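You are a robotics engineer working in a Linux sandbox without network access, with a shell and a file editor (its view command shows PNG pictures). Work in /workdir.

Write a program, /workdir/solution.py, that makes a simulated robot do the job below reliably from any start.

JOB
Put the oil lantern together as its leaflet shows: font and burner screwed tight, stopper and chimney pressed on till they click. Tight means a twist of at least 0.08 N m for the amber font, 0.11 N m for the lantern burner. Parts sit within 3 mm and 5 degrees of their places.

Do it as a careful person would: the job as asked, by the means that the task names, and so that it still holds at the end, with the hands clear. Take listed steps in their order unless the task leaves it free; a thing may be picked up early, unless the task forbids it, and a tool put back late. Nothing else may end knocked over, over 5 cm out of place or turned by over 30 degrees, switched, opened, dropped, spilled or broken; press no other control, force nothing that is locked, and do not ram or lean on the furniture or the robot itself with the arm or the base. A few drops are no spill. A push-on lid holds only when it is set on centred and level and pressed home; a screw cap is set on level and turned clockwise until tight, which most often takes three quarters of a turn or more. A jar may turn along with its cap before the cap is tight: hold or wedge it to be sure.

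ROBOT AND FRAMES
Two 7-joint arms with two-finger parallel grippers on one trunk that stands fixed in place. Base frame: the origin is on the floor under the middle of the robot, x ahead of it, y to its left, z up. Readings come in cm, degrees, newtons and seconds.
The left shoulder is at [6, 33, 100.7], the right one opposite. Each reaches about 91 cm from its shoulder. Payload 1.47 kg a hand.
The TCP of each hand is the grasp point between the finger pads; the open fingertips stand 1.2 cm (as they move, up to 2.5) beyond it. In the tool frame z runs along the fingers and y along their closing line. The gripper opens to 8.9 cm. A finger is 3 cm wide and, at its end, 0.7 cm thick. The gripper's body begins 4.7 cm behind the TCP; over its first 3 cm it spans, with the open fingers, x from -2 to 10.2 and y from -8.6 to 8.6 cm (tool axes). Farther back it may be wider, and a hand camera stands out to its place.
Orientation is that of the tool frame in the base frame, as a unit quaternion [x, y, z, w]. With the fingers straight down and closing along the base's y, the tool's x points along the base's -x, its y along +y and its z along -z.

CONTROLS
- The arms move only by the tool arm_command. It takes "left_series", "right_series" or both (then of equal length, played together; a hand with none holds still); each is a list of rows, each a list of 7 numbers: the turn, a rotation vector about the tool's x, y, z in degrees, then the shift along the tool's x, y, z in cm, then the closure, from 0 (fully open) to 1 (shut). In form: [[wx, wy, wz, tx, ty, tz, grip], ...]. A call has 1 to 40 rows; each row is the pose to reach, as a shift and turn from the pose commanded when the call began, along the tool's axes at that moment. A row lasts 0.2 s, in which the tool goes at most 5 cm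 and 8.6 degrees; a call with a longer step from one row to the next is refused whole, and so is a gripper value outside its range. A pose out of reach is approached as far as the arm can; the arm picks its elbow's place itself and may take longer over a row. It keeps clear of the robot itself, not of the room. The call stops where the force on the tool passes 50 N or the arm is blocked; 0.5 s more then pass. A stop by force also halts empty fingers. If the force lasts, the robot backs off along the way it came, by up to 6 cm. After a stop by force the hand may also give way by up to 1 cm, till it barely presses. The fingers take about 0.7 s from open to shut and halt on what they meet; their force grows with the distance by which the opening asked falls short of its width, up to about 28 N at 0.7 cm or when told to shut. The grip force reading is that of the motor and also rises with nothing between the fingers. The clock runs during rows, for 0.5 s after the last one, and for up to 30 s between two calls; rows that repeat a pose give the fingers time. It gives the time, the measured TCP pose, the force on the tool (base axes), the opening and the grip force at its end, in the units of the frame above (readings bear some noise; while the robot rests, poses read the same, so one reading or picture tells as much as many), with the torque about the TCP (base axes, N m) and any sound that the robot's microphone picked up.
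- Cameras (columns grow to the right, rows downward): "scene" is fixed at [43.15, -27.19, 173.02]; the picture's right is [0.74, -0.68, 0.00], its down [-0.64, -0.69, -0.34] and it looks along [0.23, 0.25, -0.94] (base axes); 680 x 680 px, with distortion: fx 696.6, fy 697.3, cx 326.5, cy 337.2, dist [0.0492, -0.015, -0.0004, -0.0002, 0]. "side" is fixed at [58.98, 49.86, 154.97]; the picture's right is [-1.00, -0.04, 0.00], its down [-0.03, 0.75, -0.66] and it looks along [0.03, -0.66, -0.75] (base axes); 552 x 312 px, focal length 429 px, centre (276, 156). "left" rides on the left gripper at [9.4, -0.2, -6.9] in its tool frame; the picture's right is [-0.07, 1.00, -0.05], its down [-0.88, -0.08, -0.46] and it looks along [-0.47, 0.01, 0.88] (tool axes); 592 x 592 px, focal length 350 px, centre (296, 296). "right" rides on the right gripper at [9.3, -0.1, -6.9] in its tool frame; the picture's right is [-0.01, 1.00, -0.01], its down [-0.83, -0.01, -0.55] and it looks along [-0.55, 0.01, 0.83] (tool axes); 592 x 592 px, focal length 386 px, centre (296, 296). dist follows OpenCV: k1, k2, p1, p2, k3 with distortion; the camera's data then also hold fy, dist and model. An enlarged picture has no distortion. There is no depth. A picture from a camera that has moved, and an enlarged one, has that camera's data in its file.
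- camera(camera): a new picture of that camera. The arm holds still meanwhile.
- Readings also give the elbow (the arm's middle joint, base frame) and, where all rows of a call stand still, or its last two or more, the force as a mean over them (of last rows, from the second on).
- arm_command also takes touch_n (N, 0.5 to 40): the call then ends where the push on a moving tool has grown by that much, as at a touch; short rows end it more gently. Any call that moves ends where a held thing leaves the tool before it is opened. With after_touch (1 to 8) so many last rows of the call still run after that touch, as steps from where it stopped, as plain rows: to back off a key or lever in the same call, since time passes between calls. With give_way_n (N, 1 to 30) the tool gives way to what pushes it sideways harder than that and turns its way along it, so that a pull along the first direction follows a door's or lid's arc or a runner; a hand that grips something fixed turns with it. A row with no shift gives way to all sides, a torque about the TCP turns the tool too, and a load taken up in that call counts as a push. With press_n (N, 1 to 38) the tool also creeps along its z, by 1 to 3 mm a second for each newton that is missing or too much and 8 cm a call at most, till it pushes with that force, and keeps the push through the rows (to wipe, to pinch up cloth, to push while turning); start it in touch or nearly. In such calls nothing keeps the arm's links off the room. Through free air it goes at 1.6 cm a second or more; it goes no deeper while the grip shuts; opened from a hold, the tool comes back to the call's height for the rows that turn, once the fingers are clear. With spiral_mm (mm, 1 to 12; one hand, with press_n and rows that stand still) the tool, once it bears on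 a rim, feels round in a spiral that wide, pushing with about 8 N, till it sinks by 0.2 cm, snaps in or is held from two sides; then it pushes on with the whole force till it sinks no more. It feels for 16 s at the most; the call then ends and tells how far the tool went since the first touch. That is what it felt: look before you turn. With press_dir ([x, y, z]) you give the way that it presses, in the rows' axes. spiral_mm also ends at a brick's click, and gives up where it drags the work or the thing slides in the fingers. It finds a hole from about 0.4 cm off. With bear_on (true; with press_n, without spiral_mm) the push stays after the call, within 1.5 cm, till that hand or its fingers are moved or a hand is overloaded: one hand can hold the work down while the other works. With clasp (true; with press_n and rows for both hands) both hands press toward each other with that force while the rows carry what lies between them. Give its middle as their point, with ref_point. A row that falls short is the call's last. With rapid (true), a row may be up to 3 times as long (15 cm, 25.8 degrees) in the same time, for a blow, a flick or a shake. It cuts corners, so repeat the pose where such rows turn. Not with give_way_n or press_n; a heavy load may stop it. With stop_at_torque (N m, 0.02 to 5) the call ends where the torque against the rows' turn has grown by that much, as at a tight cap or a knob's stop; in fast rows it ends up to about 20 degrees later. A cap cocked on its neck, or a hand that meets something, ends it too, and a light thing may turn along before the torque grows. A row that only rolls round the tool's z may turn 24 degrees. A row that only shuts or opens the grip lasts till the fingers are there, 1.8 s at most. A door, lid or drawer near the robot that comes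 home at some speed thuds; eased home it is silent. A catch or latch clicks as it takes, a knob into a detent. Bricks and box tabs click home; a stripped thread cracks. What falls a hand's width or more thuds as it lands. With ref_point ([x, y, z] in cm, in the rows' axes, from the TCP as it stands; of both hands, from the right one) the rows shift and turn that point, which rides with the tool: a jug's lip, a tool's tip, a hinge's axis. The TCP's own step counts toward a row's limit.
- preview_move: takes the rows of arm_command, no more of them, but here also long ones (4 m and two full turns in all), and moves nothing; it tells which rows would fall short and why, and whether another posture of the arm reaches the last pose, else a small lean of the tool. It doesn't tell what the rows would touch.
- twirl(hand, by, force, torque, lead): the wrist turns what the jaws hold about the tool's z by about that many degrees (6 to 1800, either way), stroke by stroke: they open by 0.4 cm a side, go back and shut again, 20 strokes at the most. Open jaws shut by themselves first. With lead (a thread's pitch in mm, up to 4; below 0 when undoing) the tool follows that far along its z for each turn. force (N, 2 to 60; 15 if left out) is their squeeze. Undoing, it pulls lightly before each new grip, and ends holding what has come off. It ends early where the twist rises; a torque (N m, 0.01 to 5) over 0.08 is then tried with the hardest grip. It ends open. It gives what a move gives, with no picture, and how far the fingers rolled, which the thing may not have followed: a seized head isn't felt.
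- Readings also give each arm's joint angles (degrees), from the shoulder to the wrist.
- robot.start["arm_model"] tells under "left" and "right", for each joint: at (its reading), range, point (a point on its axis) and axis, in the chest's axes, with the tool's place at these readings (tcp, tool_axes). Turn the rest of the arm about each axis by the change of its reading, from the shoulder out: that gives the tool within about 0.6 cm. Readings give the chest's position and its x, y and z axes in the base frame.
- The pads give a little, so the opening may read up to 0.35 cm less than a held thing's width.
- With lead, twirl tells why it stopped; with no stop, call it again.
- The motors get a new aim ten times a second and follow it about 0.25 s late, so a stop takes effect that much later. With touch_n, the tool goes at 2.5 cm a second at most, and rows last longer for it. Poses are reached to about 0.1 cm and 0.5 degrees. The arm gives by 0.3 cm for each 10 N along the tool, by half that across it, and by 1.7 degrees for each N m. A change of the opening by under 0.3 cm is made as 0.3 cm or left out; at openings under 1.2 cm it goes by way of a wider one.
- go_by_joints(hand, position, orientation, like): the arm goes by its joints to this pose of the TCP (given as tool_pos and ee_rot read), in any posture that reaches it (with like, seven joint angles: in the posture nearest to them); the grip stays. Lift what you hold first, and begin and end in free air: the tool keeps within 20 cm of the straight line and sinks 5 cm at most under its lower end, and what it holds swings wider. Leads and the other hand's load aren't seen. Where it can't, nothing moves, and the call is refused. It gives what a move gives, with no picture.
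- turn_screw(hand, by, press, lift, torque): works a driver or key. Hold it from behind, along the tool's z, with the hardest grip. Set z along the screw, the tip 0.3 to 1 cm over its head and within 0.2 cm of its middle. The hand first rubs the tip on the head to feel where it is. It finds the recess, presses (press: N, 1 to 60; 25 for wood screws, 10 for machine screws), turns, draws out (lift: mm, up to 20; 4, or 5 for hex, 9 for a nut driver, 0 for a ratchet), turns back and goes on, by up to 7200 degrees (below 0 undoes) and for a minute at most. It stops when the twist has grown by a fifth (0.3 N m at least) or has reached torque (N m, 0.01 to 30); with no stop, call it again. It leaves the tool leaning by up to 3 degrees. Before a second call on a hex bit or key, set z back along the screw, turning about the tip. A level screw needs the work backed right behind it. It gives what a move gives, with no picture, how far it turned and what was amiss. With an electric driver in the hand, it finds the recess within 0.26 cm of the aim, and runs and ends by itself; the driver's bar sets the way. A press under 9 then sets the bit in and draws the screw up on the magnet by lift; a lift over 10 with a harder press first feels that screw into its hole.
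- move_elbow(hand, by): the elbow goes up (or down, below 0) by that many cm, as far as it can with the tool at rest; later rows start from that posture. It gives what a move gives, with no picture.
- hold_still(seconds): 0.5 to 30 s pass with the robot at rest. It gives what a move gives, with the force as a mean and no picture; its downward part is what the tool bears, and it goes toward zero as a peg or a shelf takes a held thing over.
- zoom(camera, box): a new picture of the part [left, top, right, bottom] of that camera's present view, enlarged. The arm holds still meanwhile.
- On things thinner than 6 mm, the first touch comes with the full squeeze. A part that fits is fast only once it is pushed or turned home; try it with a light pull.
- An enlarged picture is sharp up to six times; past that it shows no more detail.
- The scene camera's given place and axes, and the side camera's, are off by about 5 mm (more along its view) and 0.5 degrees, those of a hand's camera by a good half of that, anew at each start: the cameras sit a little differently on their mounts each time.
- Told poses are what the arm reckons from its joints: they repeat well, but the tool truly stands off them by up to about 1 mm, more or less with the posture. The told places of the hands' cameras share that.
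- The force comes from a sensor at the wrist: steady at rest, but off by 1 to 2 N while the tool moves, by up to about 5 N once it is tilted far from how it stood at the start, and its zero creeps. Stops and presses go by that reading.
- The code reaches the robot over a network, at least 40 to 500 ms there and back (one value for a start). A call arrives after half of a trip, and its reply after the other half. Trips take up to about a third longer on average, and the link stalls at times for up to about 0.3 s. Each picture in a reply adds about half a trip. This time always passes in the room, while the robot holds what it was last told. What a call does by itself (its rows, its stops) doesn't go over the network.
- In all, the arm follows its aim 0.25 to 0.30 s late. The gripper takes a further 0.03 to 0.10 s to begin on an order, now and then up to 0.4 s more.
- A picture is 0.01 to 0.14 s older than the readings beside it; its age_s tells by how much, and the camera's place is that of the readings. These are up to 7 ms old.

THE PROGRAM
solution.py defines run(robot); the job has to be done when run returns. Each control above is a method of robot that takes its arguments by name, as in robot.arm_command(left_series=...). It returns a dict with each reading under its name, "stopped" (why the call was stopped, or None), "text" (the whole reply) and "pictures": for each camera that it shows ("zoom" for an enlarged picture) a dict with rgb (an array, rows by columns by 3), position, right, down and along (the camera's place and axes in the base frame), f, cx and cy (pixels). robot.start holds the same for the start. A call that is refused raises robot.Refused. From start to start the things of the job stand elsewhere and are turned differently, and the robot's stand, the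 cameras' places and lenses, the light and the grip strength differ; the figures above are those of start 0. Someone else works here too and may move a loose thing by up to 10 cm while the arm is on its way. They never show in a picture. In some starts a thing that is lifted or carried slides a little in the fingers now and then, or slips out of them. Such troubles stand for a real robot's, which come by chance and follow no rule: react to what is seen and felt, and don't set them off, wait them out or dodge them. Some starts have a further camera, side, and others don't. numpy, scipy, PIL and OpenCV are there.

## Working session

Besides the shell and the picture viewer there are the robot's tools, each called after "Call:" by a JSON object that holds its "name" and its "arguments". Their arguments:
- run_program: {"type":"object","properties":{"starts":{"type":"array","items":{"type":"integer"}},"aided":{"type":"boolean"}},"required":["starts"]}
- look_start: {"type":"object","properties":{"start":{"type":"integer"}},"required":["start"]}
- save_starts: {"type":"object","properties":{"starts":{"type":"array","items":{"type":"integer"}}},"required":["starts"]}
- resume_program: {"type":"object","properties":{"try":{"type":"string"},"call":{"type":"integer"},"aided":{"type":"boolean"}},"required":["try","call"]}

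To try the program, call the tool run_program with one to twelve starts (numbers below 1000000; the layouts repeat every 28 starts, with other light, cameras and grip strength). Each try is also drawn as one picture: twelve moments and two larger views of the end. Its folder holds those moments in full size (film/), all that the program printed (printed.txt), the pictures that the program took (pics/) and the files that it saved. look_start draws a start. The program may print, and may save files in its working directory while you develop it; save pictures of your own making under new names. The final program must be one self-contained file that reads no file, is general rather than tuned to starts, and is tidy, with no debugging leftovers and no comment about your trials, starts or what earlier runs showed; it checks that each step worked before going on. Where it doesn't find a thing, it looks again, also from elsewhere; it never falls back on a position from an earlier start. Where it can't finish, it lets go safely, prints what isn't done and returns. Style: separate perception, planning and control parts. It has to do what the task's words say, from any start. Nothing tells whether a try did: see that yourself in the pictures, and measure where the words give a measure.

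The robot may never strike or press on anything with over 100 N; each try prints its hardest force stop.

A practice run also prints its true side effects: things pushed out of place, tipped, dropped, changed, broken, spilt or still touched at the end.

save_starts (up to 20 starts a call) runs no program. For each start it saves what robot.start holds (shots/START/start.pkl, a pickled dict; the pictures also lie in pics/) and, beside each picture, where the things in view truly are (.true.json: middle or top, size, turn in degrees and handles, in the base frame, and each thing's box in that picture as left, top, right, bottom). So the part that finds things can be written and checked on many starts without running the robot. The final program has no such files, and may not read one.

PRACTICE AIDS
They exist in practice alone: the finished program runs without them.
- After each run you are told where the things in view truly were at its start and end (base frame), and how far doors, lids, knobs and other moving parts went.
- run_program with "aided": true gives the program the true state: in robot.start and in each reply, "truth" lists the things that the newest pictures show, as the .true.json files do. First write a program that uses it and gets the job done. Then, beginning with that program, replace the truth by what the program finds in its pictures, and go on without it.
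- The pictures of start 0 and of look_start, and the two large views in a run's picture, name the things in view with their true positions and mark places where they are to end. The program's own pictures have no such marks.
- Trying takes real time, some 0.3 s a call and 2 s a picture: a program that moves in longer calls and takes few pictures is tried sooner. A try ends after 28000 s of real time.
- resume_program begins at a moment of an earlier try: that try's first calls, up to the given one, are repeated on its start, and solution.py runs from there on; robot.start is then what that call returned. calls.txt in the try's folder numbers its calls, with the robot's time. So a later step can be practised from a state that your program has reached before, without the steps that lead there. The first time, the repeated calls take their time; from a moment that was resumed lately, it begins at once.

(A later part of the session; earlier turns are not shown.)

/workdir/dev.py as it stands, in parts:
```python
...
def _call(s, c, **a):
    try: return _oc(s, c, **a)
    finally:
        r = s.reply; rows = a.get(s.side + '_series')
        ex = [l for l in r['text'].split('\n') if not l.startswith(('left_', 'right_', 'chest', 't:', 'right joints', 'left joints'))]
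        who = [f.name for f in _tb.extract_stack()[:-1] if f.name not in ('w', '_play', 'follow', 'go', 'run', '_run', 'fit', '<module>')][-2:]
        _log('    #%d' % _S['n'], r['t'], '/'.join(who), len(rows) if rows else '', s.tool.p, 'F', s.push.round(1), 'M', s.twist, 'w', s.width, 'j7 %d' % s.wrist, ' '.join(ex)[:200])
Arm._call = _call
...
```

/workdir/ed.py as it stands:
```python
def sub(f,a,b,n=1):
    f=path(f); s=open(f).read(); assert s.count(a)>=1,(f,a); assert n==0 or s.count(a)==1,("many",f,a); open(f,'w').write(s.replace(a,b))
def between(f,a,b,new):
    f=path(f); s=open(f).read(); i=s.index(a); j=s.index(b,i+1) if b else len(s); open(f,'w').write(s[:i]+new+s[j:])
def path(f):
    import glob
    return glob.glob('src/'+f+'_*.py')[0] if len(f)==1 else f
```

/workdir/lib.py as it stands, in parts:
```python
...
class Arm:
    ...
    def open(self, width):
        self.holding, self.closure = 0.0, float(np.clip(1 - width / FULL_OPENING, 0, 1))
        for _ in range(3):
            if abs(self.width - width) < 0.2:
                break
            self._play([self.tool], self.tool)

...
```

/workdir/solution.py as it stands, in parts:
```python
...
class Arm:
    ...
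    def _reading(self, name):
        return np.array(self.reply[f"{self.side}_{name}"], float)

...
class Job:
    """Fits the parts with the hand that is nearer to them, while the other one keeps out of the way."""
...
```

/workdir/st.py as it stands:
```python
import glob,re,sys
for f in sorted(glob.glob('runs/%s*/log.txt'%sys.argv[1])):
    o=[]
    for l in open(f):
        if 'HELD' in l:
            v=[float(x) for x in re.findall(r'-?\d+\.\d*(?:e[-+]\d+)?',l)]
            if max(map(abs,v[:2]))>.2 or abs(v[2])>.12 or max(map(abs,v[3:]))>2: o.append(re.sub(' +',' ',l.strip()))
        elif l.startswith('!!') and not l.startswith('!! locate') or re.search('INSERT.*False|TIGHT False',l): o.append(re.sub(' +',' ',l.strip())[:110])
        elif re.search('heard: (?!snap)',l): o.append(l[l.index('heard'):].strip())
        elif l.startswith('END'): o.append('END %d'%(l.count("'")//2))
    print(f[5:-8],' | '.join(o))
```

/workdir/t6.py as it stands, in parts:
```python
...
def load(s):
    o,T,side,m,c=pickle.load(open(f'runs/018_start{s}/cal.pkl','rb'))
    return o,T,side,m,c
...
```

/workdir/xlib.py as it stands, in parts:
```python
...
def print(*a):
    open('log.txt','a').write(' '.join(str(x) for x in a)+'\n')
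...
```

Call:
{"name": "run_program", "arguments": {"starts": [24,25,26,27,0,4,8], "aided": true}}

```text
start 24: the program ran to its end; ended at 863 s after 441 calls; force stops 0; side effects: none; picture: runs/023_start24/film.png
truly, at the start (base frame, cm): lantern foot middle [70.1, -10.4, 76.2], turned -101.0 degrees; shade ring middle [57.1, -9.5, 75.7], turned -86.0 degrees; round wick middle [56.6, 4.3, 76.1], turned 88.0 degrees; flame spreader middle [58.0, 0.3, 75.5], turned 31.0 degrees; opal shade middle [75.3, -31.8, 78.0], turned -83.0 degrees; amber font middle [69.1, 8.5, 77.3], turned 157.0 degrees; filler stopper middle [59.3, 14.1, 75.2], turned 56.0 degrees; lantern burner middle [58.5, 9.1, 76.9], turned -95.0 degrees; glass chimney middle [61.8, -24.4, 80.2], turned 150.0 degrees; burner holder middle [58.7, 7.2, 74.4], turned -95.0 degrees; red peg light middle [62.1, 23.6, 76.2], turned 169.0 degrees; yellow peg light middle [62.8, 27.0, 76.2], turned 169.0 degrees; blue peg light middle [66.0, 22.8, 76.2], turned 169.0 degrees; red peg light middle [66.7, 26.3, 76.2], turned 169.0 degrees; red peg light middle [63.5, 30.4, 76.2], turned 169.0 degrees
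truly, at the end (base frame, cm): lantern foot middle [63.3, -11.8, 76.2], turned -64.0 degrees; shade ring middle [63.3, -11.8, 85.9], turned -97.0 degrees; round wick middle [63.3, -11.9, 87.5], turned 66.0 degrees; flame spreader middle [63.3, -11.8, 88.9], turned 18.0 degrees; opal shade middle [63.3, -11.9, 90.9], turned -66.0 degrees; amber font middle [63.3, -11.8, 81.1], turned -36.0 degrees; filler stopper middle [65.7, -13.5, 83.5], turned -11.0 degrees; lantern burner middle [63.2, -12.2, 86.2], turned -8.0 degrees; glass chimney middle [63.3, -11.8, 92.6], turned 153.0 degrees; top star middle [54.9, 56.8, 77.1], turned -90.0 degrees

start 25: the program ran to its end; ended at 521 s after 295 calls; force stops 0; side effects: none; picture: runs/023_start25/film.png
truly, at the start (base frame, cm): lantern foot middle [72.6, -21.9, 76.7], turned -59.0 degrees; shade ring middle [55.1, -14.2, 76.2], turned -87.0 degrees; round wick middle [53.7, 1.4, 76.6], turned 6.0 degrees; flame spreader middle [55.5, -3.4, 76.0], turned -27.0 degrees; opal shade middle [72.8, 1.7, 78.6], turned -102.0 degrees; amber font middle [73.8, -37.1, 77.9], turned 94.0 degrees; filler stopper middle [54.2, 11.5, 75.6], turned 26.0 degrees; lantern burner middle [54.3, 6.0, 77.4], turned -85.0 degrees; glass chimney middle [63.4, -37.6, 81.0], turned -179.0 degrees; burner holder middle [54.8, 4.0, 74.8], turned -85.0 degrees; red peg light middle [65.2, 15.7, 76.4], turned -169.0 degrees; yellow peg light middle [64.5, 19.1, 76.4], turned -169.0 degrees; red peg light middle [63.9, 22.5, 76.4], turned -169.0 degrees; blue peg light middle [63.2, 25.9, 76.4], turned -169.0 degrees; yellow peg light middle [62.5, 29.3, 76.4], turned -169.0 degrees; blue peg light middle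 [69.0, 16.5, 76.4], turned -169.0 degrees
truly, at the end (base frame, cm): lantern foot middle [69.5, -14.6, 76.7], turned 172.0 degrees; shade ring middle [55.1, -14.2, 76.2], turned -87.0 degrees; round wick middle [53.0, 2.3, 76.6], turned 7.0 degrees; flame spreader middle [54.6, -2.2, 75.9], turned -25.0 degrees; opal shade middle [72.8, 1.7, 78.6], turned -102.0 degrees; amber font middle [69.5, -14.6, 81.9], turned 56.0 degrees; filler stopper middle [53.3, 12.4, 75.6], turned 27.0 degrees; lantern burner middle [53.4, 6.9, 77.4], turned -79.0 degrees; glass chimney middle [63.4, -37.6, 81.0], turned -179.0 degrees
Not done: the fingers met something on their way down. Still to be fitted: stopper, ring, burner, wick, spreader, chimney, shade.

start 26: the program ran to its end; ended at 753 s after 377 calls; force stops 0; side effects: none; picture: runs/023_start26/film.png
truly, at the start (base frame, cm): lantern foot middle [75.3, -18.6, 77.1], turned -146.0 degrees; shade ring middle [58.2, -13.9, 76.6], turned -99.0 degrees; round wick middle [63.2, 1.4, 77.0], turned -27.0 degrees; flame spreader middle [63.4, -3.6, 76.4], turned 17.0 degrees; opal shade middle [74.3, -37.3, 79.0], turned -115.0 degrees; amber font middle [80.2, 3.3, 78.3], turned 176.0 degrees; filler stopper middle [67.6, 10.6, 76.0], turned 88.0 degrees; lantern burner middle [65.7, 5.5, 77.8], turned -107.0 degrees; glass chimney middle [61.1, -28.2, 81.4], turned 147.0 degrees; red peg light middle [56.9, 22.8, 77.0], turned 144.0 degrees; blue peg light middle [60.1, 20.4, 77.0], turned 144.0 degrees; yellow peg light middle [59.0, 25.7, 77.0], turned 144.0 degrees; red peg light middle [62.2, 23.3, 77.0], turned 144.0 degrees; red peg light middle [61.1, 28.6, 77.0], turned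 144.0 degrees; yellow peg light middle [64.3, 26.2, 77.0], turned 144.0 degrees; burner holder middle [65.5, 3.5, 75.3], turned -107.0 degrees
truly, at the end (base frame, cm): lantern foot middle [64.6, -16.0, 77.1], turned -151.0 degrees; shade ring middle [64.6, -16.0, 87.5], turned -125.0 degrees; round wick middle [64.7, -16.0, 89.1], turned -37.0 degrees; flame spreader middle [64.7, -16.0, 90.6], turned 18.0 degrees; opal shade middle [64.7, -16.0, 92.8], turned -95.0 degrees; amber font middle [64.6, -16.0, 82.3], turned -64.0 degrees; filler stopper middle [66.0, -18.8, 84.9], turned -5.0 degrees; lantern burner middle [64.7, -16.4, 87.7], turned 6.0 degrees; glass chimney middle [64.6, -16.0, 94.6], turned 168.0 degrees

start 27: the program ran to its end; ended at 788 s after 428 calls; force stops 0; side effects: none; picture: runs/023_start27/film.png
truly, at the start (base frame, cm): lantern foot middle [72.1, -12.9, 75.4], turned -106.0 degrees; shade ring middle [58.6, -16.4, 75.0], turned -80.0 degrees; round wick middle [56.6, 0.7, 75.3], turned 91.0 degrees; flame spreader middle [56.5, -2.6, 74.8], turned -141.0 degrees; opal shade middle [75.5, -39.8, 77.2], turned -84.0 degrees; amber font middle [74.0, -0.6, 76.6], turned 114.0 degrees; filler stopper middle [60.1, 10.9, 74.4], turned 139.0 degrees; lantern burner middle [58.4, 6.0, 76.1], turned -105.0 degrees; glass chimney middle [65.3, -36.7, 79.5], turned -179.0 degrees; burner holder middle [58.3, 4.1, 73.7], turned -105.0 degrees; red peg light middle [65.2, 17.6, 75.4], turned -168.0 degrees; yellow peg light middle [64.4, 21.0, 75.4], turned -168.0 degrees; red peg light middle [63.7, 24.4, 75.4], turned -168.0 degrees; blue peg light middle [63.0, 27.8, 75.4], turned -168.0 degrees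; blue peg light middle [69.0, 18.4, 75.4], turned -168.0 degrees; yellow peg light middle [62.2, 31.3, 75.4], turned -168.0 degrees
truly, at the end (base frame, cm): lantern foot middle [63.8, -13.4, 75.4], turned -125.0 degrees; shade ring middle [63.8, -13.3, 85.2], turned -133.0 degrees; round wick middle [63.7, -13.3, 86.8], turned 49.0 degrees; flame spreader middle [63.8, -13.3, 88.2], turned -152.0 degrees; opal shade middle [63.8, -13.4, 90.3], turned -51.0 degrees; amber font middle [63.8, -13.4, 80.3], turned 2.0 degrees; filler stopper middle [66.7, -13.3, 82.8], turned 101.0 degrees; lantern burner middle [63.9, -13.0, 85.5], turned 159.0 degrees; glass chimney middle [63.8, -13.4, 91.9], turned -161.0 degrees

start 0: the program ran to its end; ended at 597 s after 336 calls; force stops 0; side effects: none; picture: runs/023_start0/film.png
truly, at the start (base frame, cm): lantern foot middle [73.2, -10.7, 76.0], turned -137.0 degrees; shade ring middle [56.2, -11.7, 75.6], turned -106.0 degrees; round wick middle [59.4, 1.4, 75.9], turned -154.0 degrees; flame spreader middle [62.4, -1.5, 75.4], turned 145.0 degrees; opal shade middle [71.5, -25.7, 77.9], turned -116.0 degrees; amber font middle [79.2, 3.9, 77.3], turned 104.0 degrees; filler stopper middle [56.8, 11.8, 75.0], turned -60.0 degrees; lantern burner middle [58.5, 6.8, 76.8], turned -67.0 degrees; glass chimney middle [58.5, -28.6, 80.2], turned -174.0 degrees; burner holder middle [59.6, 5.1, 74.3], turned -67.0 degrees; red peg light middle [58.6, 23.8, 75.7], turned -169.0 degrees; yellow peg light middle [58.0, 26.9, 75.7], turned -169.0 degrees; blue peg light middle [62.1, 24.4, 75.7], turned -169.0 degrees; red peg light middle [57.5, 30.0, 75.7], turned -169.0 degrees; red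 peg light middle [61.5, 27.6, 75.7], turned -169.0 degrees; blue peg light middle [56.9, 33.2, 75.7], turned -169.0 degrees
truly, at the end (base frame, cm): lantern foot middle [68.8, -12.1, 76.0], turned 171.0 degrees; shade ring middle [68.8, -12.1, 86.2], turned -103.0 degrees; round wick middle [59.4, 1.4, 75.9], turned -154.0 degrees; flame spreader middle [62.4, -1.5, 75.4], turned 145.0 degrees; opal shade middle [71.5, -25.7, 77.9], turned -116.0 degrees; amber font middle [68.8, -12.1, 81.1], turned 48.0 degrees; filler stopper middle [70.8, -9.8, 83.6], turned -63.0 degrees; lantern burner middle [59.2, 5.4, 77.4], turned -61.0 degrees; glass chimney middle [58.5, -28.6, 80.2], turned -174.0 degrees; yellow peg light middle [56.3, 36.3, 75.7], turned -169.0 degrees; blue peg light middle [56.9, 33.2, 75.7], turned -169.0 degrees
Not done: the burner is not where it was. Still to be fitted: burner, wick, spreader, chimney, shade.

start 4: the program ran to its end; ended at 684 s after 630 calls; force stops 0; side effects: none; picture: runs/023_start4/film.png
truly, at the start (base frame, cm): lantern foot middle [75.4, -13.8, 76.3], turned -112.0 degrees; shade ring middle [58.9, -14.1, 75.9], turned -114.0 degrees; round wick middle [58.2, 1.4, 76.2], turned 106.0 degrees; flame spreader middle [59.8, -3.1, 75.6], turned -118.0 degrees; opal shade middle [72.9, 10.5, 78.2], turned -103.0 degrees; amber font middle [68.4, -28.9, 77.6], turned -177.0 degrees; filler stopper middle [57.1, 11.2, 75.3], turned -5.0 degrees; lantern burner middle [57.7, 5.9, 77.1], turned -71.0 degrees; glass chimney middle [56.4, -28.7, 80.5], turned 161.0 degrees; red peg light middle [63.4, 25.0, 76.1], turned 176.0 degrees; burner holder middle [58.4, 4.1, 74.5], turned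 -79.0 degrees; yellow peg light middle [63.6, 28.3, 76.1], turned 176.0 degrees; blue peg light middle [67.1, 24.7, 76.1], turned 176.0 degrees; red peg light middle [63.8, 31.6, 76.1], turned 176.0 degrees; red peg light middle [67.3, 28.0, 76.1], turned 176.0 degrees; blue peg light middle [64.1, 34.9, 76.1], turned 176.0 degrees
truly, at the end (base frame, cm): lantern foot middle [70.4, -18.5, 76.3], turned -71.0 degrees; shade ring middle [70.4, -18.6, 86.6], turned -135.0 degrees; round wick middle [58.2, 1.4, 76.2], turned 106.0 degrees; flame spreader middle [59.8, -3.1, 75.6], turned -118.0 degrees; opal shade middle [72.9, 10.5, 78.2], turned -103.0 degrees; amber font middle [70.4, -18.5, 81.4], turned -17.0 degrees; filler stopper middle [73.3, -19.4, 84.0], turned -68.0 degrees; lantern burner middle [72.2, -20.4, 87.0], turned 48.0 degrees; glass chimney middle [56.4, -28.7, 80.5], turned 161.0 degrees
Not done: not found upright: burner. Still to be fitted: burner, wick, spreader, chimney, shade.

start 8: the program ran to its end; ended at 792 s after 374 calls; force stops 0; side effects: none; picture: runs/023_start8/film.png
truly, at the start (base frame, cm): lantern foot middle [75.8, -12.3, 76.7], turned -112.0 degrees; shade ring middle [57.0, -12.3, 76.2], turned -88.0 degrees; round wick middle [55.3, 3.6, 76.6], turned 61.0 degrees; flame spreader middle [56.5, 0.0, 76.0], turned 107.0 degrees; opal shade middle [70.9, 4.2, 78.5], turned -122.0 degrees; amber font middle [74.3, -32.9, 77.9], turned 150.0 degrees; filler stopper middle [56.6, 14.2, 75.6], turned 122.0 degrees; lantern burner middle [56.2, 9.0, 77.4], turned -91.0 degrees; glass chimney middle [53.7, -23.2, 80.8], turned 170.0 degrees; burner holder middle [56.6, 7.1, 74.9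], turned -91.0 degrees; yellow peg light middle [60.6, 32.8, 76.4], turned -129.0 degrees; blue peg light middle [63.1, 30.8, 76.4], turned -129.0 degrees; red peg light middle [65.5, 28.8, 76.4], turned -129.0 degrees; red peg light middle [62.8, 35.6, 76.4], turned -129.0 degrees; yellow peg light middle [68.0, 26.8, 76.4], turned -129.0 degrees; blue peg light middle [65.3, 33.6, 76.4], turned -129.0 degrees
truly, at the end (base frame, cm): lantern foot middle [64.6, -15.6, 76.7], turned -119.0 degrees; shade ring middle [64.6, -15.5, 86.7], turned -95.0 degrees; round wick middle [64.6, -15.5, 88.3], turned 31.0 degrees; flame spreader middle [64.6, -15.5, 89.7], turned 88.0 degrees; opal shade middle [64.6, -15.6, 91.8], turned -133.0 degrees; amber font middle [64.6, -15.6, 81.7], turned -35.0 degrees; filler stopper middle [67.0, -17.3, 84.2], turned 57.0 degrees; lantern burner middle [64.8, -15.9, 87.0], turned 38.0 degrees; glass chimney middle [64.6, -15.6, 93.5], turned -178.0 degrees
```

```bash
cd /workdir && python3 st.py 023 | cut -c1-900; grep -n -m1 -A45 '> take stopper' runs/023_start25/log.txt | cut -c1-190
```

```text
023_start0 !! set_on Slipped a part slipped out of the fingers | HELD stopper [0.01 0.04 0.16] [0.01 0.12 0. ] | !! set_on Slipped a part slipped out of the fingers | END 3
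023_start24 INSERT chimney False left [-0.03 -0.01 0.58] F [ 0.35 -0.2 0.88] | HELD chimney [-0.05 -0.02 0.61] [ 0.19 -0.36 0. ] | END 8
023_start25 !! take Trouble the fingers missed the stopper | !! reach_down Trouble the fingers met something on their way down | !! reach_down Trouble the fingers met something on their way down | !! reach_down Trouble the fingers met something on their way down | !! reach_down Trouble the fingers met something on their way down | END 1
023_start26 END 8
023_start27 END 8
023_start4 !! set_on Slipped a part slipped out of the fingers | !! survey Lost not found upright: burner | !! survey Lost not found upright: burner | !! survey Lost not found upright: burner | !! survey Lost not found upright: burner | END 3
023_start8 END 8
231:> take stopper
232-    #161 341.50 take/open 1 [ 69.39 -14.58  88.81] F [ 0.2 -0.1  0. ] M 0.00 w 2.56 j7 -151 
233-  fit[61] confirm font share 0.11 [ 66.34 -12.59  78.25] d [-0.6  -0.41 -0.  ] lean 0.00
234-  fit[62] find_filler filler share 0.26 [ 68.42 -10.16  83.16] d [ 5.23  2.43 -0.  ] lean 0.00
235-  plan stopper cost 3.94 tilt 0 roll -2 28 slack 6.28 2.39 sweep 0
236-    #164 346.60 cross_to/travel 31 [59.69  2.76 93.18] F [0.6 0.2 0.2] M 0.01 w 2.56 j7 -74 right hand out of reach, approached as far as the arm can: row 18 (row 18: joint 1 at its end 
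237-  fit[63] locate stopper share 0.86 [54.21 11.5  74.86] d [ 0.05  0.03 -0.  ] lean 0.00
238-  plan stopper cost 3.94 tilt 0 roll -2 28 slack 6.22 2.39 sweep 0
239-> reach_down [54.67 11.89 78.16]
240-    #167 348.30 reach_down/travel 13 [59.4   3.2  92.48] F [ 0.1 -0.1 -0.2] M 0.01 w 2.56 j7 -72 right hand out of reach, approached as far as the arm can: row 2 (row 2: joint 1 at its e
241-    #168 349.70 reach_down/settle 36 [59.3   3.56 92.01] F [ 0.   0.  -0.2] M 0.00 w 2.56 j7 -69 right hand out of reach, approached as far as the arm can: row 4 (row 4: joint 1 at its e
242-    #169 351.20 reach_down/settle 34 [59.01  3.99 91.3 ] F [ 0.2  0.  -0.2] M 0.01 w 2.56 j7 -67 right hand out of reach, approached as far as the arm can: row 4 (row 4: joint 1 at its e
243-    #170 352.40 reach_down/settle 33 [58.88  4.24 90.95] F [ 0.  -0.1 -0.2] M 0.01 w 2.56 j7 -66 right hand out of reach, approached as far as the arm can: row 3 (row 3: joint 1 at its e
244-    #171 353.70 reach_down/settle 32 [58.78  4.45 90.58] F [ 0.3 -0.1 -0.3] M 0.01 w 2.56 j7 -65 right hand out of reach, approached as far as the arm can: row 3 (row 3: joint 1 at its e
245-    #172 360.30 reach_down/lower 30 [58.81  4.45 78.18] F [ 0.4 -0.   0.3] M 0.01 w 2.56 j7 -68 
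246-    #173 361.80 take/grip 3 [58.81  4.45 78.18] F [-0.1 -0.1  0.1] M 0.01 w 0.00 j7 -68 
247-!! take Trouble the fingers missed the stopper 
248-> put_back
249-    #174 363.00 let_go/open 1 [58.81  4.45 78.18] F [-0.1 -0.1  0.1] M 0.01 w 1.01 j7 -68 
250-    #175 365.50 let_go/rise 9 [58.8   4.37 82.61] F [-0.3  0.  -0.5] M 0.00 w 1.01 j7 -67 
251-> survey
252-    #176 367.40 park/travel 10 [58.8   4.34 91.25] F [-0.5  0.2 -0.2] M 0.00 w 1.01 j7 -65 right hand out of reach, approached as far as the arm can: row 6 (row 6: joint 1 at its end (1 
253-    #177 372.70 park/travel 23 [ 28.14 -42.15 107.9 ] F [-0.3 -0.1 -0.1] M 0.00 w 1.01 j7 -62 
254-  fit[64] confirm font share 0.84 [ 69.51 -14.59  78.25] d [-0.09  0.01 -0.  ] lean 0.00
255-  fit[65] find_filler filler share 0.90 [ 71.3  -12.01  83.15] d [ 4.94  2.58 -0.01] lean 0.00
256-  fit[66] confirm ring share 0.83 [ 55.06 -14.15  74.3 ] d [0.06 0.05 0.01] lean 0.00
257-  fit[67] confirm shade share 0.82 [72.78  1.7  74.28] d [-0.02  0.1  -0.01] lean 0.00
258-  fit[68] confirm chimney share 1.00 [ 63.35 -37.59  74.29] d [-0.05  0.01 -0.  ] lean 0.00
259-  fit[69] confirm burner share 0.85 [54.66  6.02 74.71] d [ 0.06  0.02 -0.02] lean 0.00
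260-  fit[70] confirm wick share 0.92 [53.71  1.38 75.41] d [-0.03  0.04 -0.  ] lean 0.00
261-  fit[71] confirm spreader share 0.88 [55.47 -3.41 74.71] d [-0.02  0.01 -0.  ] lean 0.00
262-  fit[72] confirm stopper share 0.73 [54.16 11.47 74.86] d [ 0.   -0.02 -0.  ] lean 0.00
263-> fit stopper
264-> face font
265-    #188 381.80 cross_to/travel 20 [ 65.47 -16.17  94.78] F [-0.3  0.5 -0.4] M 0.01 w 1.01 j7 -39 
266-  fit[73] locate font share 0.84 [ 69.49 -14.58  78.26] d [-0.02  0.01  0.01] lean 0.00
267-  fit[74] find_filler filler share 0.85 [ 71.24 -11.96  83.18] d [4.91 2.61 0.01] lean 0.00
268-> set_on stopper
269-> take stopper
270-    #190 383.30 take/open 1 [ 65.45 -16.16  94.78] F [-0.4  0.4 -0.3] M 0.00 w 2.48 j7 -38 
271-  plan stopper cost 3.73 tilt 0 roll -2 27 slack 6.28 2.43 sweep 0
272-    #192 386.60 cross_to/travel 18 [56.84  6.2  93.69] F [-0.1  0.1 -0.5] M 0.01 w 2.48 j7 -32 right hand out of reach, approached as far as the arm can: row 10 (row 10: joint 1 at its e
273-  fit[75] locate stopper share 0.83 [54.17 11.54 74.86] d [0.01 0.07 0.  ] lean 0.00
274-  fit[76] confirm ring share 0.05 [ 54.07 -18.43  74.29] d [-0.59  0.31 -0.  ] lean 0.00
275-  plan stopper cost 3.74 tilt 0 roll -2 27 slack 6.23 2.43 sweep 0
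276-> reach_down [54.63 11.92 78.16]
```

```bash
cd /workdir && grep -m1 -A48 '> take burner' runs/023_start0/log.txt | cut -c1-190; echo ======; grep -m1 -A36 '> take burner' runs/023_start4/log.txt | cut -c1-190
```

```text
> take burner
    #241 443.80 take/open 1 [66.4  -7.41 92.04] F [ 0.1 -0.3  0.4] M -0.01 w 5.80 j7 3 
  plan burner cost 13.19 tilt 5 roll 2 80 slack 8.24 5.26 sweep 160
    #243 447.80 cross_to/travel 15 [58.83  6.95 81.55] F [-0.1 -0.   0.6] M 0.00 w 5.80 j7 -2 
  fit[69] locate burner share 0.94 [58.7   7.04 74.11] d [-0.18  0.01 -0.01] lean 0.00
  plan burner cost 13.18 tilt 5 roll 2 80 slack 8.38 5.26 sweep 160
> reach_down [58.67  7.02 79.26]
    #246 449.60 reach_down/travel 3 [58.78  7.05 81.15] F [ 0.2 -0.1  0.6] M -0.01 w 5.80 j7 -2 
    #247 451.90 reach_down/settle 8 [58.65  7.05 81.16] F [ 0.2 -0.2  0.6] M 0.00 w 5.80 j7 -2 
    #248 453.90 reach_down/lower 7 [58.68  7.01 79.17] F [ 0.  -0.2  0.7] M 0.01 w 5.80 j7 -2 
    #249 455.30 take/grip 3 [58.67  7.02 79.19] F [-0.1 -0.   0. ] M 0.00 w 4.64 j7 -2 
      TRUE lantern burner [58.5, 6.8, 77.8] tilt 0 z [75.1, 80.5]
    #250 457.50 set_on/shift 8 [58.64  7.03 80.21] F [-0.1 -0.2 -0.8] M 0.00 w 4.64 j7 -2 
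      TRUE lantern burner [59.2, 5.4, 77.4] tilt 0 z [74.8, 80.1]
    #251 459.50 set_on/travel 20 [61.4   1.84 83.8 ] F [-0.1 -0.3 -0.5] M 0.00 w 0.00 j7 19 stopped in row 6 (right hand): the held thing left the tool; the commanded pose is now the measure
!! set_on Slipped a part slipped out of the fingers 
> put_back
    #252 460.50 let_go/open 1 [61.44  1.85 83.81] F [-0.1  0.2 -0.2] M -0.01 w 1.01 j7 19 
    #253 461.80 let_go/rise 3 [61.44  1.86 83.81] F [-0.1  0.2 -0.2] M 0.00 w 1.01 j7 19 
> survey
    #254 464.20 park/travel 9 [61.35  1.86 92.68] F [-0.1 -0.2 -0.1] M 0.00 w 1.01 j7 19 
    #255 469.50 park/travel 23 [ 28.06 -41.95 108.11] F [-0.2 -0.1 -0.1] M 0.00 w 1.01 j7 3 
  fit[70] confirm ring share 0.81 [ 68.7  -11.95  84.27] d [-0.1   0.05 -0.05] lean 0.00
  fit[71] confirm shade share 0.85 [ 71.25 -25.58  73.7 ] d [ 0.05  0.02 -0.  ] lean 0.00
  fit[72] confirm chimney share 1.00 [ 58.3  -28.41  73.7 ] d [ 0.1  -0.01  0.  ] lean 0.00
  fit[73] confirm burner share 0.84 [59.6   5.91 74.15] d [0.2  0.11 0.03] lean 0.00
  fit[74] confirm wick share 0.98 [59.33  1.54 74.79] d [-0.03 -0.02 -0.  ] lean 0.00
  fit[75] confirm spreader share 0.90 [62.34 -1.4  74.11] d [-0.03 -0.03 -0.  ] lean 0.00
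> fit burner
> set_on burner
> take burner
    #264 473.70 take/open 1 [ 28.07 -41.95 108.1 ] F [-0.1 -0.  -0.1] M 0.00 w 5.83 j7 3 
  plan burner cost 13.26 tilt 5 roll 4 80 slack 8.32 5.32 sweep 160
    #266 480.20 cross_to/travel 27 [59.65  5.65 81.54] F [ 0.1 -0.1 -0.1] M 0.00 w 5.83 j7 -4 
  fit[76] locate burner share 0.37 [58.86  5.37 74.23] d [-0.74 -0.54  0.11] lean 0.00
!! locate Lost the burner is not where it was 
> face burner
    #268 483.30 cross_to/travel 11 [55.32  2.93 91.92] F [-0.1  0.3 -0.2] M -0.01 w 5.83 j7 -6 
  fit[77] locate burner share 0.41 [59.37  5.73 74.08] d [-0.24 -0.19 -0.04] lean 0.00
!! locate Lost the burner is not where it was 
> face burner
    #270 487.80 cross_to/travel 18 [58.48  2.04 92.32] F [-0.2  0.2 -0.1] M -0.01 w 5.83 j7 70 
  fit[78] locate burner share 0.41 [59.6   5.67 74.11] d [-0.01 -0.24 -0.01] lean 0.00
!! locate Lost the burner is not where it was 
> face burner
    #272 494.30 cross_to/travel 28 [55.55  6.   92.26] F [-0.   0.2  0.1] M 0.01 w 5.83 j7 -84 
  fit[79] locate burner share 0.39 [59.37  5.93 74.11] d [-0.23  0.01 -0.01] lean 0.00
!! locate Lost the burner is not where it was 
> put_back
======
> take burner
    #206 385.20 take/open 1 [ 70.08 -13.43  92.49] F [ 0.  -0.   0.6] M 0.01 w 5.80 j7 -15 
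  plan burner cost 5.85 tilt 0 roll 3 80 slack 7.32 4.99 sweep 160
    #208 389.30 cross_to/travel 16 [58.02  5.91 81.85] F [ 0.  -0.   0.7] M 0.01 w 5.80 j7 -2 
  fit[58] locate burner share 0.92 [58.07  5.98 74.44] d [0.01 0.01 0.01] lean 0.00
  fit[59] confirm burner share 0.06 [54.53 -3.65 74.  ] d [-0.14 -0.03 -0.  ] lean 0.00
  plan burner cost 5.85 tilt 0 roll 3 80 slack 7.31 4.99 sweep 160
> reach_down [58.07  5.98 79.5 ]
    #212 391.20 reach_down/travel 3 [58.16  6.05 81.37] F [ 0.2 -0.   0.7] M 0.00 w 5.84 j7 -2 
    #213 393.30 reach_down/settle 8 [58.05  5.96 81.38] F [-0.1 -0.1  0.8] M 0.00 w 5.84 j7 -2 
    #214 395.40 reach_down/lower 7 [58.04  5.95 79.43] F [ 0.  -0.1  0.7] M 0.00 w 5.80 j7 -3 
    #215 396.80 take/grip 3 [58.04  5.96 79.46] F [ 0.  -0.   0.1] M 0.00 w 4.76 j7 -2 
      TRUE lantern burner [57.7, 5.8, 78.1] tilt 0 z [75.4, 80.8]
    #216 399.00 set_on/shift 8 [58.03  5.9  80.47] F [ 0.1  0.  -0.8] M 0.00 w 4.76 j7 -2 
      TRUE lantern burner [72.3, -20.3, 87.0] tilt 64 z [82.5, 91.5]
    #217 403.90 set_on/travel 24 [ 70.38 -18.61  94.98] F [ 0.1  0.3 -0.1] M 0.01 w 1.60 j7 74 stopped in row 23 (right hand): the held thing left the tool; the commanded pose is now the mea
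!! set_on Slipped a part slipped out of the fingers 
> put_back
    #218 404.90 let_go/open 1 [ 70.37 -18.62  94.98] F [0.1 0.2 0. ] M 0.00 w 2.60 j7 74 
    #219 406.10 let_go/rise 3 [ 70.36 -18.61  94.97] F [ 0.1  0.2 -0. ] M 0.00 w 2.60 j7 74 
> survey
    #220 407.30 park/travel 3 [ 70.36 -18.62  94.97] F [ 0.1  0.2 -0. ] M 0.00 w 2.60 j7 74 
    #221 412.10 park/travel 21 [ 28.14 -42.04 108.24] F [ 0.  -0.  -0.1] M 0.00 w 2.60 j7 14 
  fit[60] confirm ring share 0.78 [ 70.44 -18.68  84.64] d [ 0.04  0.12 -0.1 ] lean 0.00
  fit[61] confirm shade share 0.85 [72.88 10.38 74.01] d [ 0.08 -0.02  0.01] lean 0.00
  fit[62] confirm chimney share 1.00 [ 56.49 -28.83  74.  ] d [ 0.09 -0.03 -0.01] lean 0.00
  fit[63] confirm burner share 0.10 [ 75.64 -17.1   74.  ] d [-0.56 -0.5   0.  ] lean 0.00
  fit[64] confirm burner share 0.11 [ 77.03 -22.78  74.  ] d [-0.37 -0.38 -0.  ] lean 0.00
  fit[65] confirm burner share 0.09 [ 77.98 -18.69  74.  ] d [-0.42  0.51  0.  ] lean 0.00
  fit[66] confirm burner share 0.16 [ 95.52 -22.31  74.  ] d [0.12 0.09 0.  ] lean 0.00
  fit[67] confirm burner share 0.04 [65.56 41.66 74.  ] d [ 0.56  0.26 -0.  ] lean 0.00
  fit[68] confirm wick share 0.96 [58.17  1.33 75.1 ] d [-0.06  0.   -0.  ] lean 0.00
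  fit[69] confirm spreader share 0.88 [59.76 -3.13 74.41] d [-0.01  0.02 -0.  ] lean 0.00
    #234 420.60 cross_to/travel 21 [ 51.62   1.04 100.29] F [0.2 0.1 0. ] M 0.01 w 2.60 j7 -7 
  fit[70] confirm burner share 0.13 [39.51  3.58 74.  ] d [ 0.44 -0.   -0.  ] lean 0.00
  fit[71] confirm burner share 0.09 [60.54 -1.86 74.43] d [-0.13 -0.04  0.  ] lean 0.00
  fit[72] confirm burner share 0.07 [67.96 -9.83 74.  ] d [ 0.49 -0.41  0.  ] lean 0.00
```

```bash
cd /workdir && grep -h -m2 'out of reach' runs/023_start25/log.txt | cut -c1-400; grep -c 'out of reach' runs/02[123]*/log.txt | grep -v ':0'; python3 - <<'E'
import pickle,numpy as np
for s in (0,25):
    d=pickle.load(open(f'shots/{s}/start.pkl','rb'))
    for k,v in d['arm_model']['right'].items(): print(k,v)
    print(d['right_joint angles'],d['chest position'])
print(d['arm_model']['left']['range'], d['arm_model']['left']['axis'])
E
sed -n 160,166p runs/023_start25/calls.txt | cut -c1-200; grep -B8 -A8 -m1 'left the tool' runs/023_start0/log.txt | cut -c1-170;  grep -B8 -A3 -m1 'Slipped' runs/022_start22/log.txt | cut -c1-170
```

```text
    #164 346.60 cross_to/travel 31 [59.69  2.76 93.18] F [0.6 0.2 0.2] M 0.01 w 2.56 j7 -74 right hand out of reach, approached as far as the arm can: row 18 (row 18: joint 1 at its end (1 is at the shoulder); short by 1.4 cm and 7.0 degrees)
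    #167 348.30 reach_down/travel 13 [59.4   3.2  92.48] F [ 0.1 -0.1 -0.2] M 0.01 w 2.56 j7 -72 right hand out of reach, approached as far as the arm can: row 2 (row 2: joint 1 at its end (1 is at the shoulder); short by 0.8 cm and 2.0 degrees)
runs/021_start1/log.txt:1
runs/023_start25/log.txt:43
at [64.59, -31.7, -36.38, 122.81, -18.33, 83.73, -145.67]
range [[-175.0, 175.0], [-116.0, 118.0], [-175.0, 175.0], [-3.0, 181.0], [-175.0, 175.0], [-95.0, 178.0], [-175.0, 175.0]]
point [[6.0, -33.0, 0.0], [6.0, -33.0, 0.0], [-0.61, -46.91, 24.93], [3.75, -45.0, 27.15], [33.83, -27.27, 30.86], [33.83, -27.27, 30.86], [40.13, -22.95, 21.19]]
axis [[0.0, 0.0, 1.0], [-0.9032, 0.4292, 0.0], [-0.2255, -0.4747, 0.8508], [-0.5107, 0.8013, 0.3117], [0.8195, 0.5633, -0.1053], [-0.5665, 0.8241, -0.0012], [0.0039, 0.0012, -1.0]]
slides [False, False, False, False, False, False, False]
tcp [40.19, -22.93, 6.21]
tool_axes [[-1.0, -0.0031, -0.0039], [-0.0031, 1.0, 0.0012], [0.0039, 0.0012, -1.0]]
[64.6, -31.7, -36.4, 122.8, -18.3, 83.7, -145.7] [0.0, 0.01, 100.71]
at [64.34, -32.33, -35.86, 121.72, -18.61, 85.7, -146.1]
range [[-175.0, 175.0], [-116.0, 118.0], [-175.0, 175.0], [-3.0, 181.0], [-175.0, 175.0], [-95.0, 178.0], [-175.0, 175.0]]
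point [[6.0, -33.0, 0.0], [6.0, -33.0, 0.0], [-0.79, -47.12, 24.76], [3.54, -45.22, 27.03], [33.57, -27.64, 31.79], [33.57, -27.64, 31.79], [39.87, -23.39, 22.08]]
axis [[0.0, 0.0, 1.0], [-0.9013, 0.4331, 0.0], [-0.2316, -0.4821, 0.845], [-0.5162, 0.7971, 0.3133], [0.8232, 0.5627, -0.0755], [-0.5646, 0.8253, -0.0052], [0.0026, -0.0046, -1.0]]
slides [False, False, False, False, False, False, False]
tcp [39.91, -23.46, 7.1]
tool_axes [[-1.0, -0.0083, -0.0026], [-0.0083, 1.0, -0.0046], [0.0026, -0.0046, -1.0]]
[64.3, -32.3, -35.9, 121.7, -18.6, 85.7, -146.1] [0.01, 0.0, 100.7]
[[-175.0, 175.0], [-116.0, 118.0], [-175.0, 175.0], [-3.0, 181.0], [-175.0, 175.0], [-95.0, 178.0], [-175.0, 175.0]] [[0.0, 0.0, -1.0], [0.7665, 0.6422, 0.0], [0.1988, -0.2373, -0.9509], [0.6158, 0.7851, -0.0672], [-0.7644, 0.6159, 0.1906], [0.6272, 0.7789, -0.0016], [0.002, 0.0004, 1.0]]
160 340.1 s arm_command
161 341.5 s arm_command
162 341.7 s camera
163 341.9 s zoom
164 346.6 s arm_command
165 346.8 s zoom
166 347.0 s camera
    #70 110.40 reach_down/travel 3 [78.48  3.83 84.11] F [-0.4  0.1  0.3] M 0.00 w 4.75 j7 4 
    #71 112.70 reach_down/settle 8 [78.58  3.9  84.13] F [-0.3 -0.1  0.5] M 0.01 w 4.75 j7 4 
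    #72 114.90 reach_down/settle 8 [78.57  3.84 84.1 ] F [-0.2 -0.   0.4] M -0.01 w 4.75 j7 5 
    #73 116.90 reach_down/lower 7 [78.55  3.82 81.92] F [-0.2  0.   0.2] M 0.00 w 4.75 j7 5 
    #74 118.30 take/grip 3 [78.56  3.8  81.95] F [ 0.  -0.4  0.2] M -0.02 w 3.24 j7 5 
      TRUE amber font [79.1, 3.9, 78.2] tilt 0 z [74.7, 81.8]
    #75 120.50 set_on/shift 8 [78.56  3.8  82.9 ] F [-0.2  0.  -1.8] M -0.02 w 3.24 j7 5 
      TRUE amber font [78.7, 3.2, 77.3] tilt 0 z [73.7, 80.8]
    #76 122.30 set_on/travel 21 [76.81 -1.87 83.02] F [-0.  -0.1  0.6] M 0.00 w 0.00 j7 27 stopped in row 5 (right hand): the held thing left the tool; the commanded pose
!! set_on Slipped a part slipped out of the fingers 
> put_back
    #77 123.30 let_go/open 1 [76.81 -1.83 83.02] F [-0.   0.   0.3] M -0.03 w 1.01 j7 27 
    #78 124.50 let_go/rise 3 [76.8  -1.83 83.02] F [-0.   0.1  0.3] M -0.01 w 1.01 j7 27 
> survey
    #79 127.00 park/travel 9 [76.8  -1.83 92.71] F [-0.  -0.1  0.2] M 0.01 w 1.01 j7 26 
    #80 132.70 park/travel 25 [ 27.91 -41.95 107.98] F [-0.1 -0.5 -0.1] M 0.01 w 1.01 j7 13 
  fit[30] confirm ring share 0.79 [ 56.13 -11.58  73.7 ] d [-0.07  0.02  0.  ] lean 0.00
  plan foot cost 5.26 tilt 5 roll 0 3 slack 3.00 8.67 sweep 0
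> reach_down [72.98 -7.76 78.39]
    #45 91.90 reach_down/travel 3 [72.88 -7.78 80.28] F [ 0.  -0.2  0.1] M 0.00 w 5.21 j7 -2 
    #46 94.30 reach_down/settle 8 [72.96 -7.68 80.34] F [0.1 0.1 0.1] M 0.00 w 5.21 j7 -2 
    #47 96.70 reach_down/settle 8 [73.01 -7.78 80.32] F [ 0.2 -0.1  0.3] M 0.00 w 5.21 j7 -2 
    #48 98.90 reach_down/lower 7 [73.   -7.79 78.3 ] F [ 0.  -0.1  0.1] M 0.00 w 5.21 j7 -2 
    #49 100.70 take/shut 3 [73.   -7.74 78.32] F [-0.6  1.   0.4] M -0.04 w 3.53 j7 -1 
    #50 103.10 move_lantern/shift 8 [73.03 -7.81 79.67] F [-1.  -0.2  1.9] M -0.04 w 0.92 j7 -1 
!! move_lantern Slipped a part slipped out of the fingers
> put_back
    #51 104.70 let_go/open 1 [73.03 -7.81 79.67] F [-0.2  0.1  0. ] M 0.00 w 2.08 j7 -1 
    #52 107.10 let_go/rise 8 [73.03 -7.79 81.53] F [ 0.1 -0.  -0.2] M 0.00 w 2.08 j7 -1 
```

```bash
cd /workdir && python3 fv.py 3 420 023_0:73,76,77 023_4:60,70,71; ls runs/023_start25/film
```

```text
00_0s.png
01_37s.png
02_69s.png
03_102s.png
04_126s.png
05_170s.png
06_312s.png
07_366s.png
08_420s.png
09_448s.png
10_485s.png
11_521s.png
```

View /workdir/v/a.png

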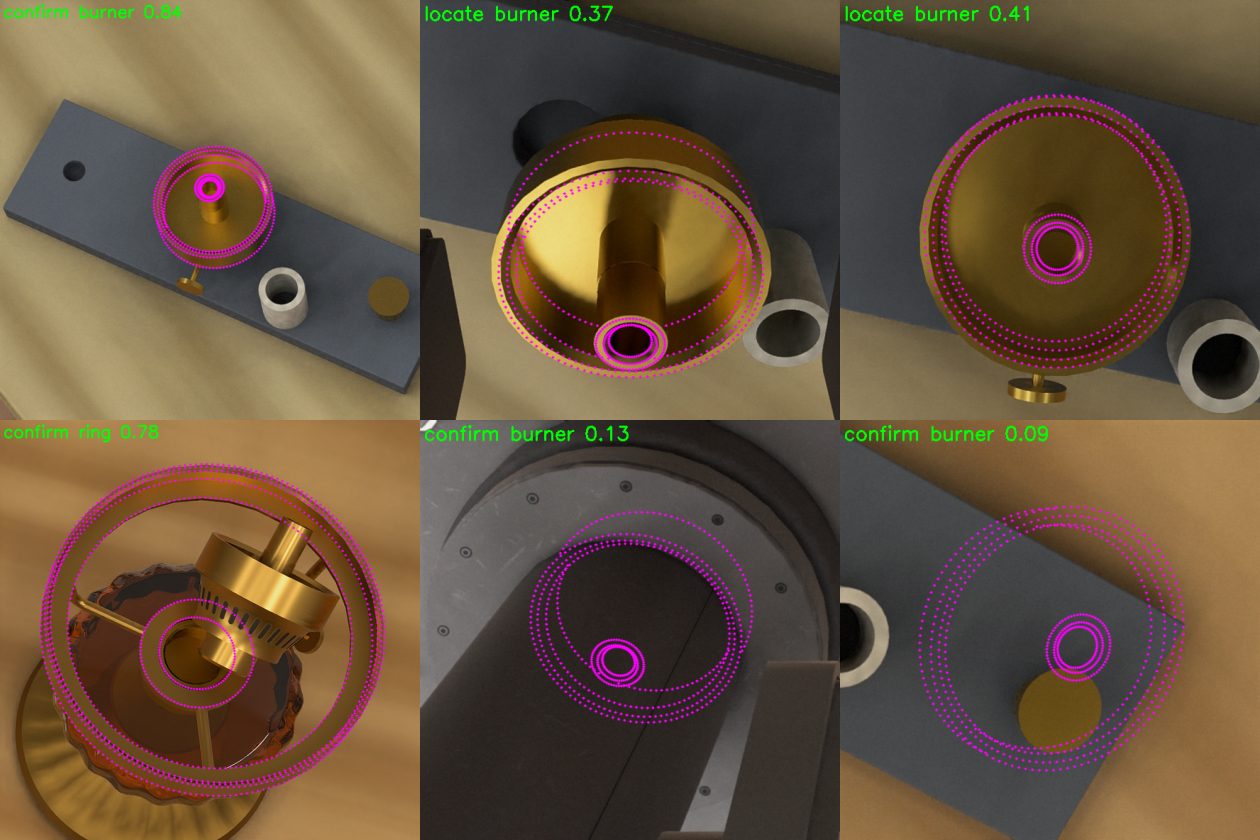

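```bash
cd /workdir && python3 - <<'E'
from ed import *
sub('dev.py',"'j7 %d' % s.wrist,","'q', ' '.join('%d' % x for x in s._reading('joint angles')),")
E
./build; cat >> solution.py <<'E'
def _stop(s, name): raise RuntimeError("stop")
Job.screw = _stop
E
```

```text
(no output)
```

Call:
{"name": "run_program", "arguments": {"starts": [25,26], "aided": true}}

```text
start 25: the program ran to its end; ended at 161 s after 89 calls; force stops 0; side effects: none; picture: runs/024_start25/film.png
truly, at the start (base frame, cm): lantern foot middle [72.6, -21.9, 76.7], turned -59.0 degrees; shade ring middle [55.1, -14.2, 76.2], turned -87.0 degrees; round wick middle [53.7, 1.4, 76.6], turned 6.0 degrees; flame spreader middle [55.5, -3.4, 76.0], turned -27.0 degrees; opal shade middle [72.8, 1.7, 78.6], turned -102.0 degrees; amber font middle [73.8, -37.1, 77.9], turned 94.0 degrees; filler stopper middle [54.2, 11.5, 75.6], turned 26.0 degrees; lantern burner middle [54.3, 6.0, 77.4], turned -85.0 degrees; glass chimney middle [63.4, -37.6, 81.0], turned -179.0 degrees; burner holder middle [54.8, 4.0, 74.8], turned -85.0 degrees; red peg light middle [65.2, 15.7, 76.4], turned -169.0 degrees; yellow peg light middle [64.5, 19.1, 76.4], turned -169.0 degrees; red peg light middle [63.9, 22.5, 76.4], turned -169.0 degrees; blue peg light middle [63.2, 25.9, 76.4], turned -169.0 degrees; yellow peg light middle [62.5, 29.3, 76.4], turned -169.0 degrees; blue peg light middle [69.0, 16.5, 76.4], turned -169.0 degrees
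truly, at the end (base frame, cm): lantern foot middle [71.2, -21.9, 76.7], turned -62.0 degrees; shade ring middle [55.1, -14.2, 76.2], turned -87.0 degrees; round wick middle [53.7, 1.4, 76.6], turned 6.0 degrees; flame spreader middle [55.5, -3.4, 76.0], turned -27.0 degrees; opal shade middle [72.8, 1.7, 78.6], turned -102.0 degrees; amber font middle [71.2, -21.9, 82.3], turned 80.0 degrees; filler stopper middle [54.2, 11.5, 75.6], turned 26.0 degrees; lantern burner middle [54.3, 6.0, 77.4], turned -85.0 degrees; glass chimney middle [63.4, -37.6, 81.0], turned -179.0 degrees
Not done: stop. Still to be fitted: font, stopper, ring, burner, wick, spreader, chimney, shade.

start 26: the program ran to its end; ended at 188 s after 108 calls; force stops 0; side effects: none; picture: runs/024_start26/film.png
truly, at the start (base frame, cm): lantern foot middle [75.3, -18.6, 77.1], turned -146.0 degrees; shade ring middle [58.2, -13.9, 76.6], turned -99.0 degrees; round wick middle [63.2, 1.4, 77.0], turned -27.0 degrees; flame spreader middle [63.4, -3.6, 76.4], turned 17.0 degrees; opal shade middle [74.3, -37.3, 79.0], turned -115.0 degrees; amber font middle [80.2, 3.3, 78.3], turned 176.0 degrees; filler stopper middle [67.6, 10.6, 76.0], turned 88.0 degrees; lantern burner middle [65.7, 5.5, 77.8], turned -107.0 degrees; glass chimney middle [61.1, -28.2, 81.4], turned 147.0 degrees; red peg light middle [56.9, 22.8, 77.0], turned 144.0 degrees; blue peg light middle [60.1, 20.4, 77.0], turned 144.0 degrees; yellow peg light middle [59.0, 25.7, 77.0], turned 144.0 degrees; red peg light middle [62.2, 23.3, 77.0], turned 144.0 degrees; red peg light middle [61.1, 28.6, 77.0], turned 144.0 degrees; yellow peg light middle [64.3, 26.2, 77.0], turned 144.0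 degrees; burner holder middle [65.5, 3.5, 75.3], turned -107.0 degrees
truly, at the end (base frame, cm): lantern foot middle [70.0, -16.7, 77.1], turned -157.0 degrees; shade ring middle [58.2, -13.9, 76.6], turned -99.0 degrees; round wick middle [63.2, 1.4, 77.0], turned -27.0 degrees; flame spreader middle [63.4, -3.6, 76.4], turned 17.0 degrees; opal shade middle [74.3, -37.3, 79.0], turned -115.0 degrees; amber font middle [70.0, -16.7, 82.6], turned 80.0 degrees; filler stopper middle [67.6, 10.6, 76.0], turned 88.0 degrees; lantern burner middle [65.7, 5.5, 77.8], turned -107.0 degrees; glass chimney middle [61.1, -28.2, 81.4], turned 147.0 degrees
Not done: stop. Still to be fitted: font, stopper, ring, burner, wick, spreader, chimney, shade.
```

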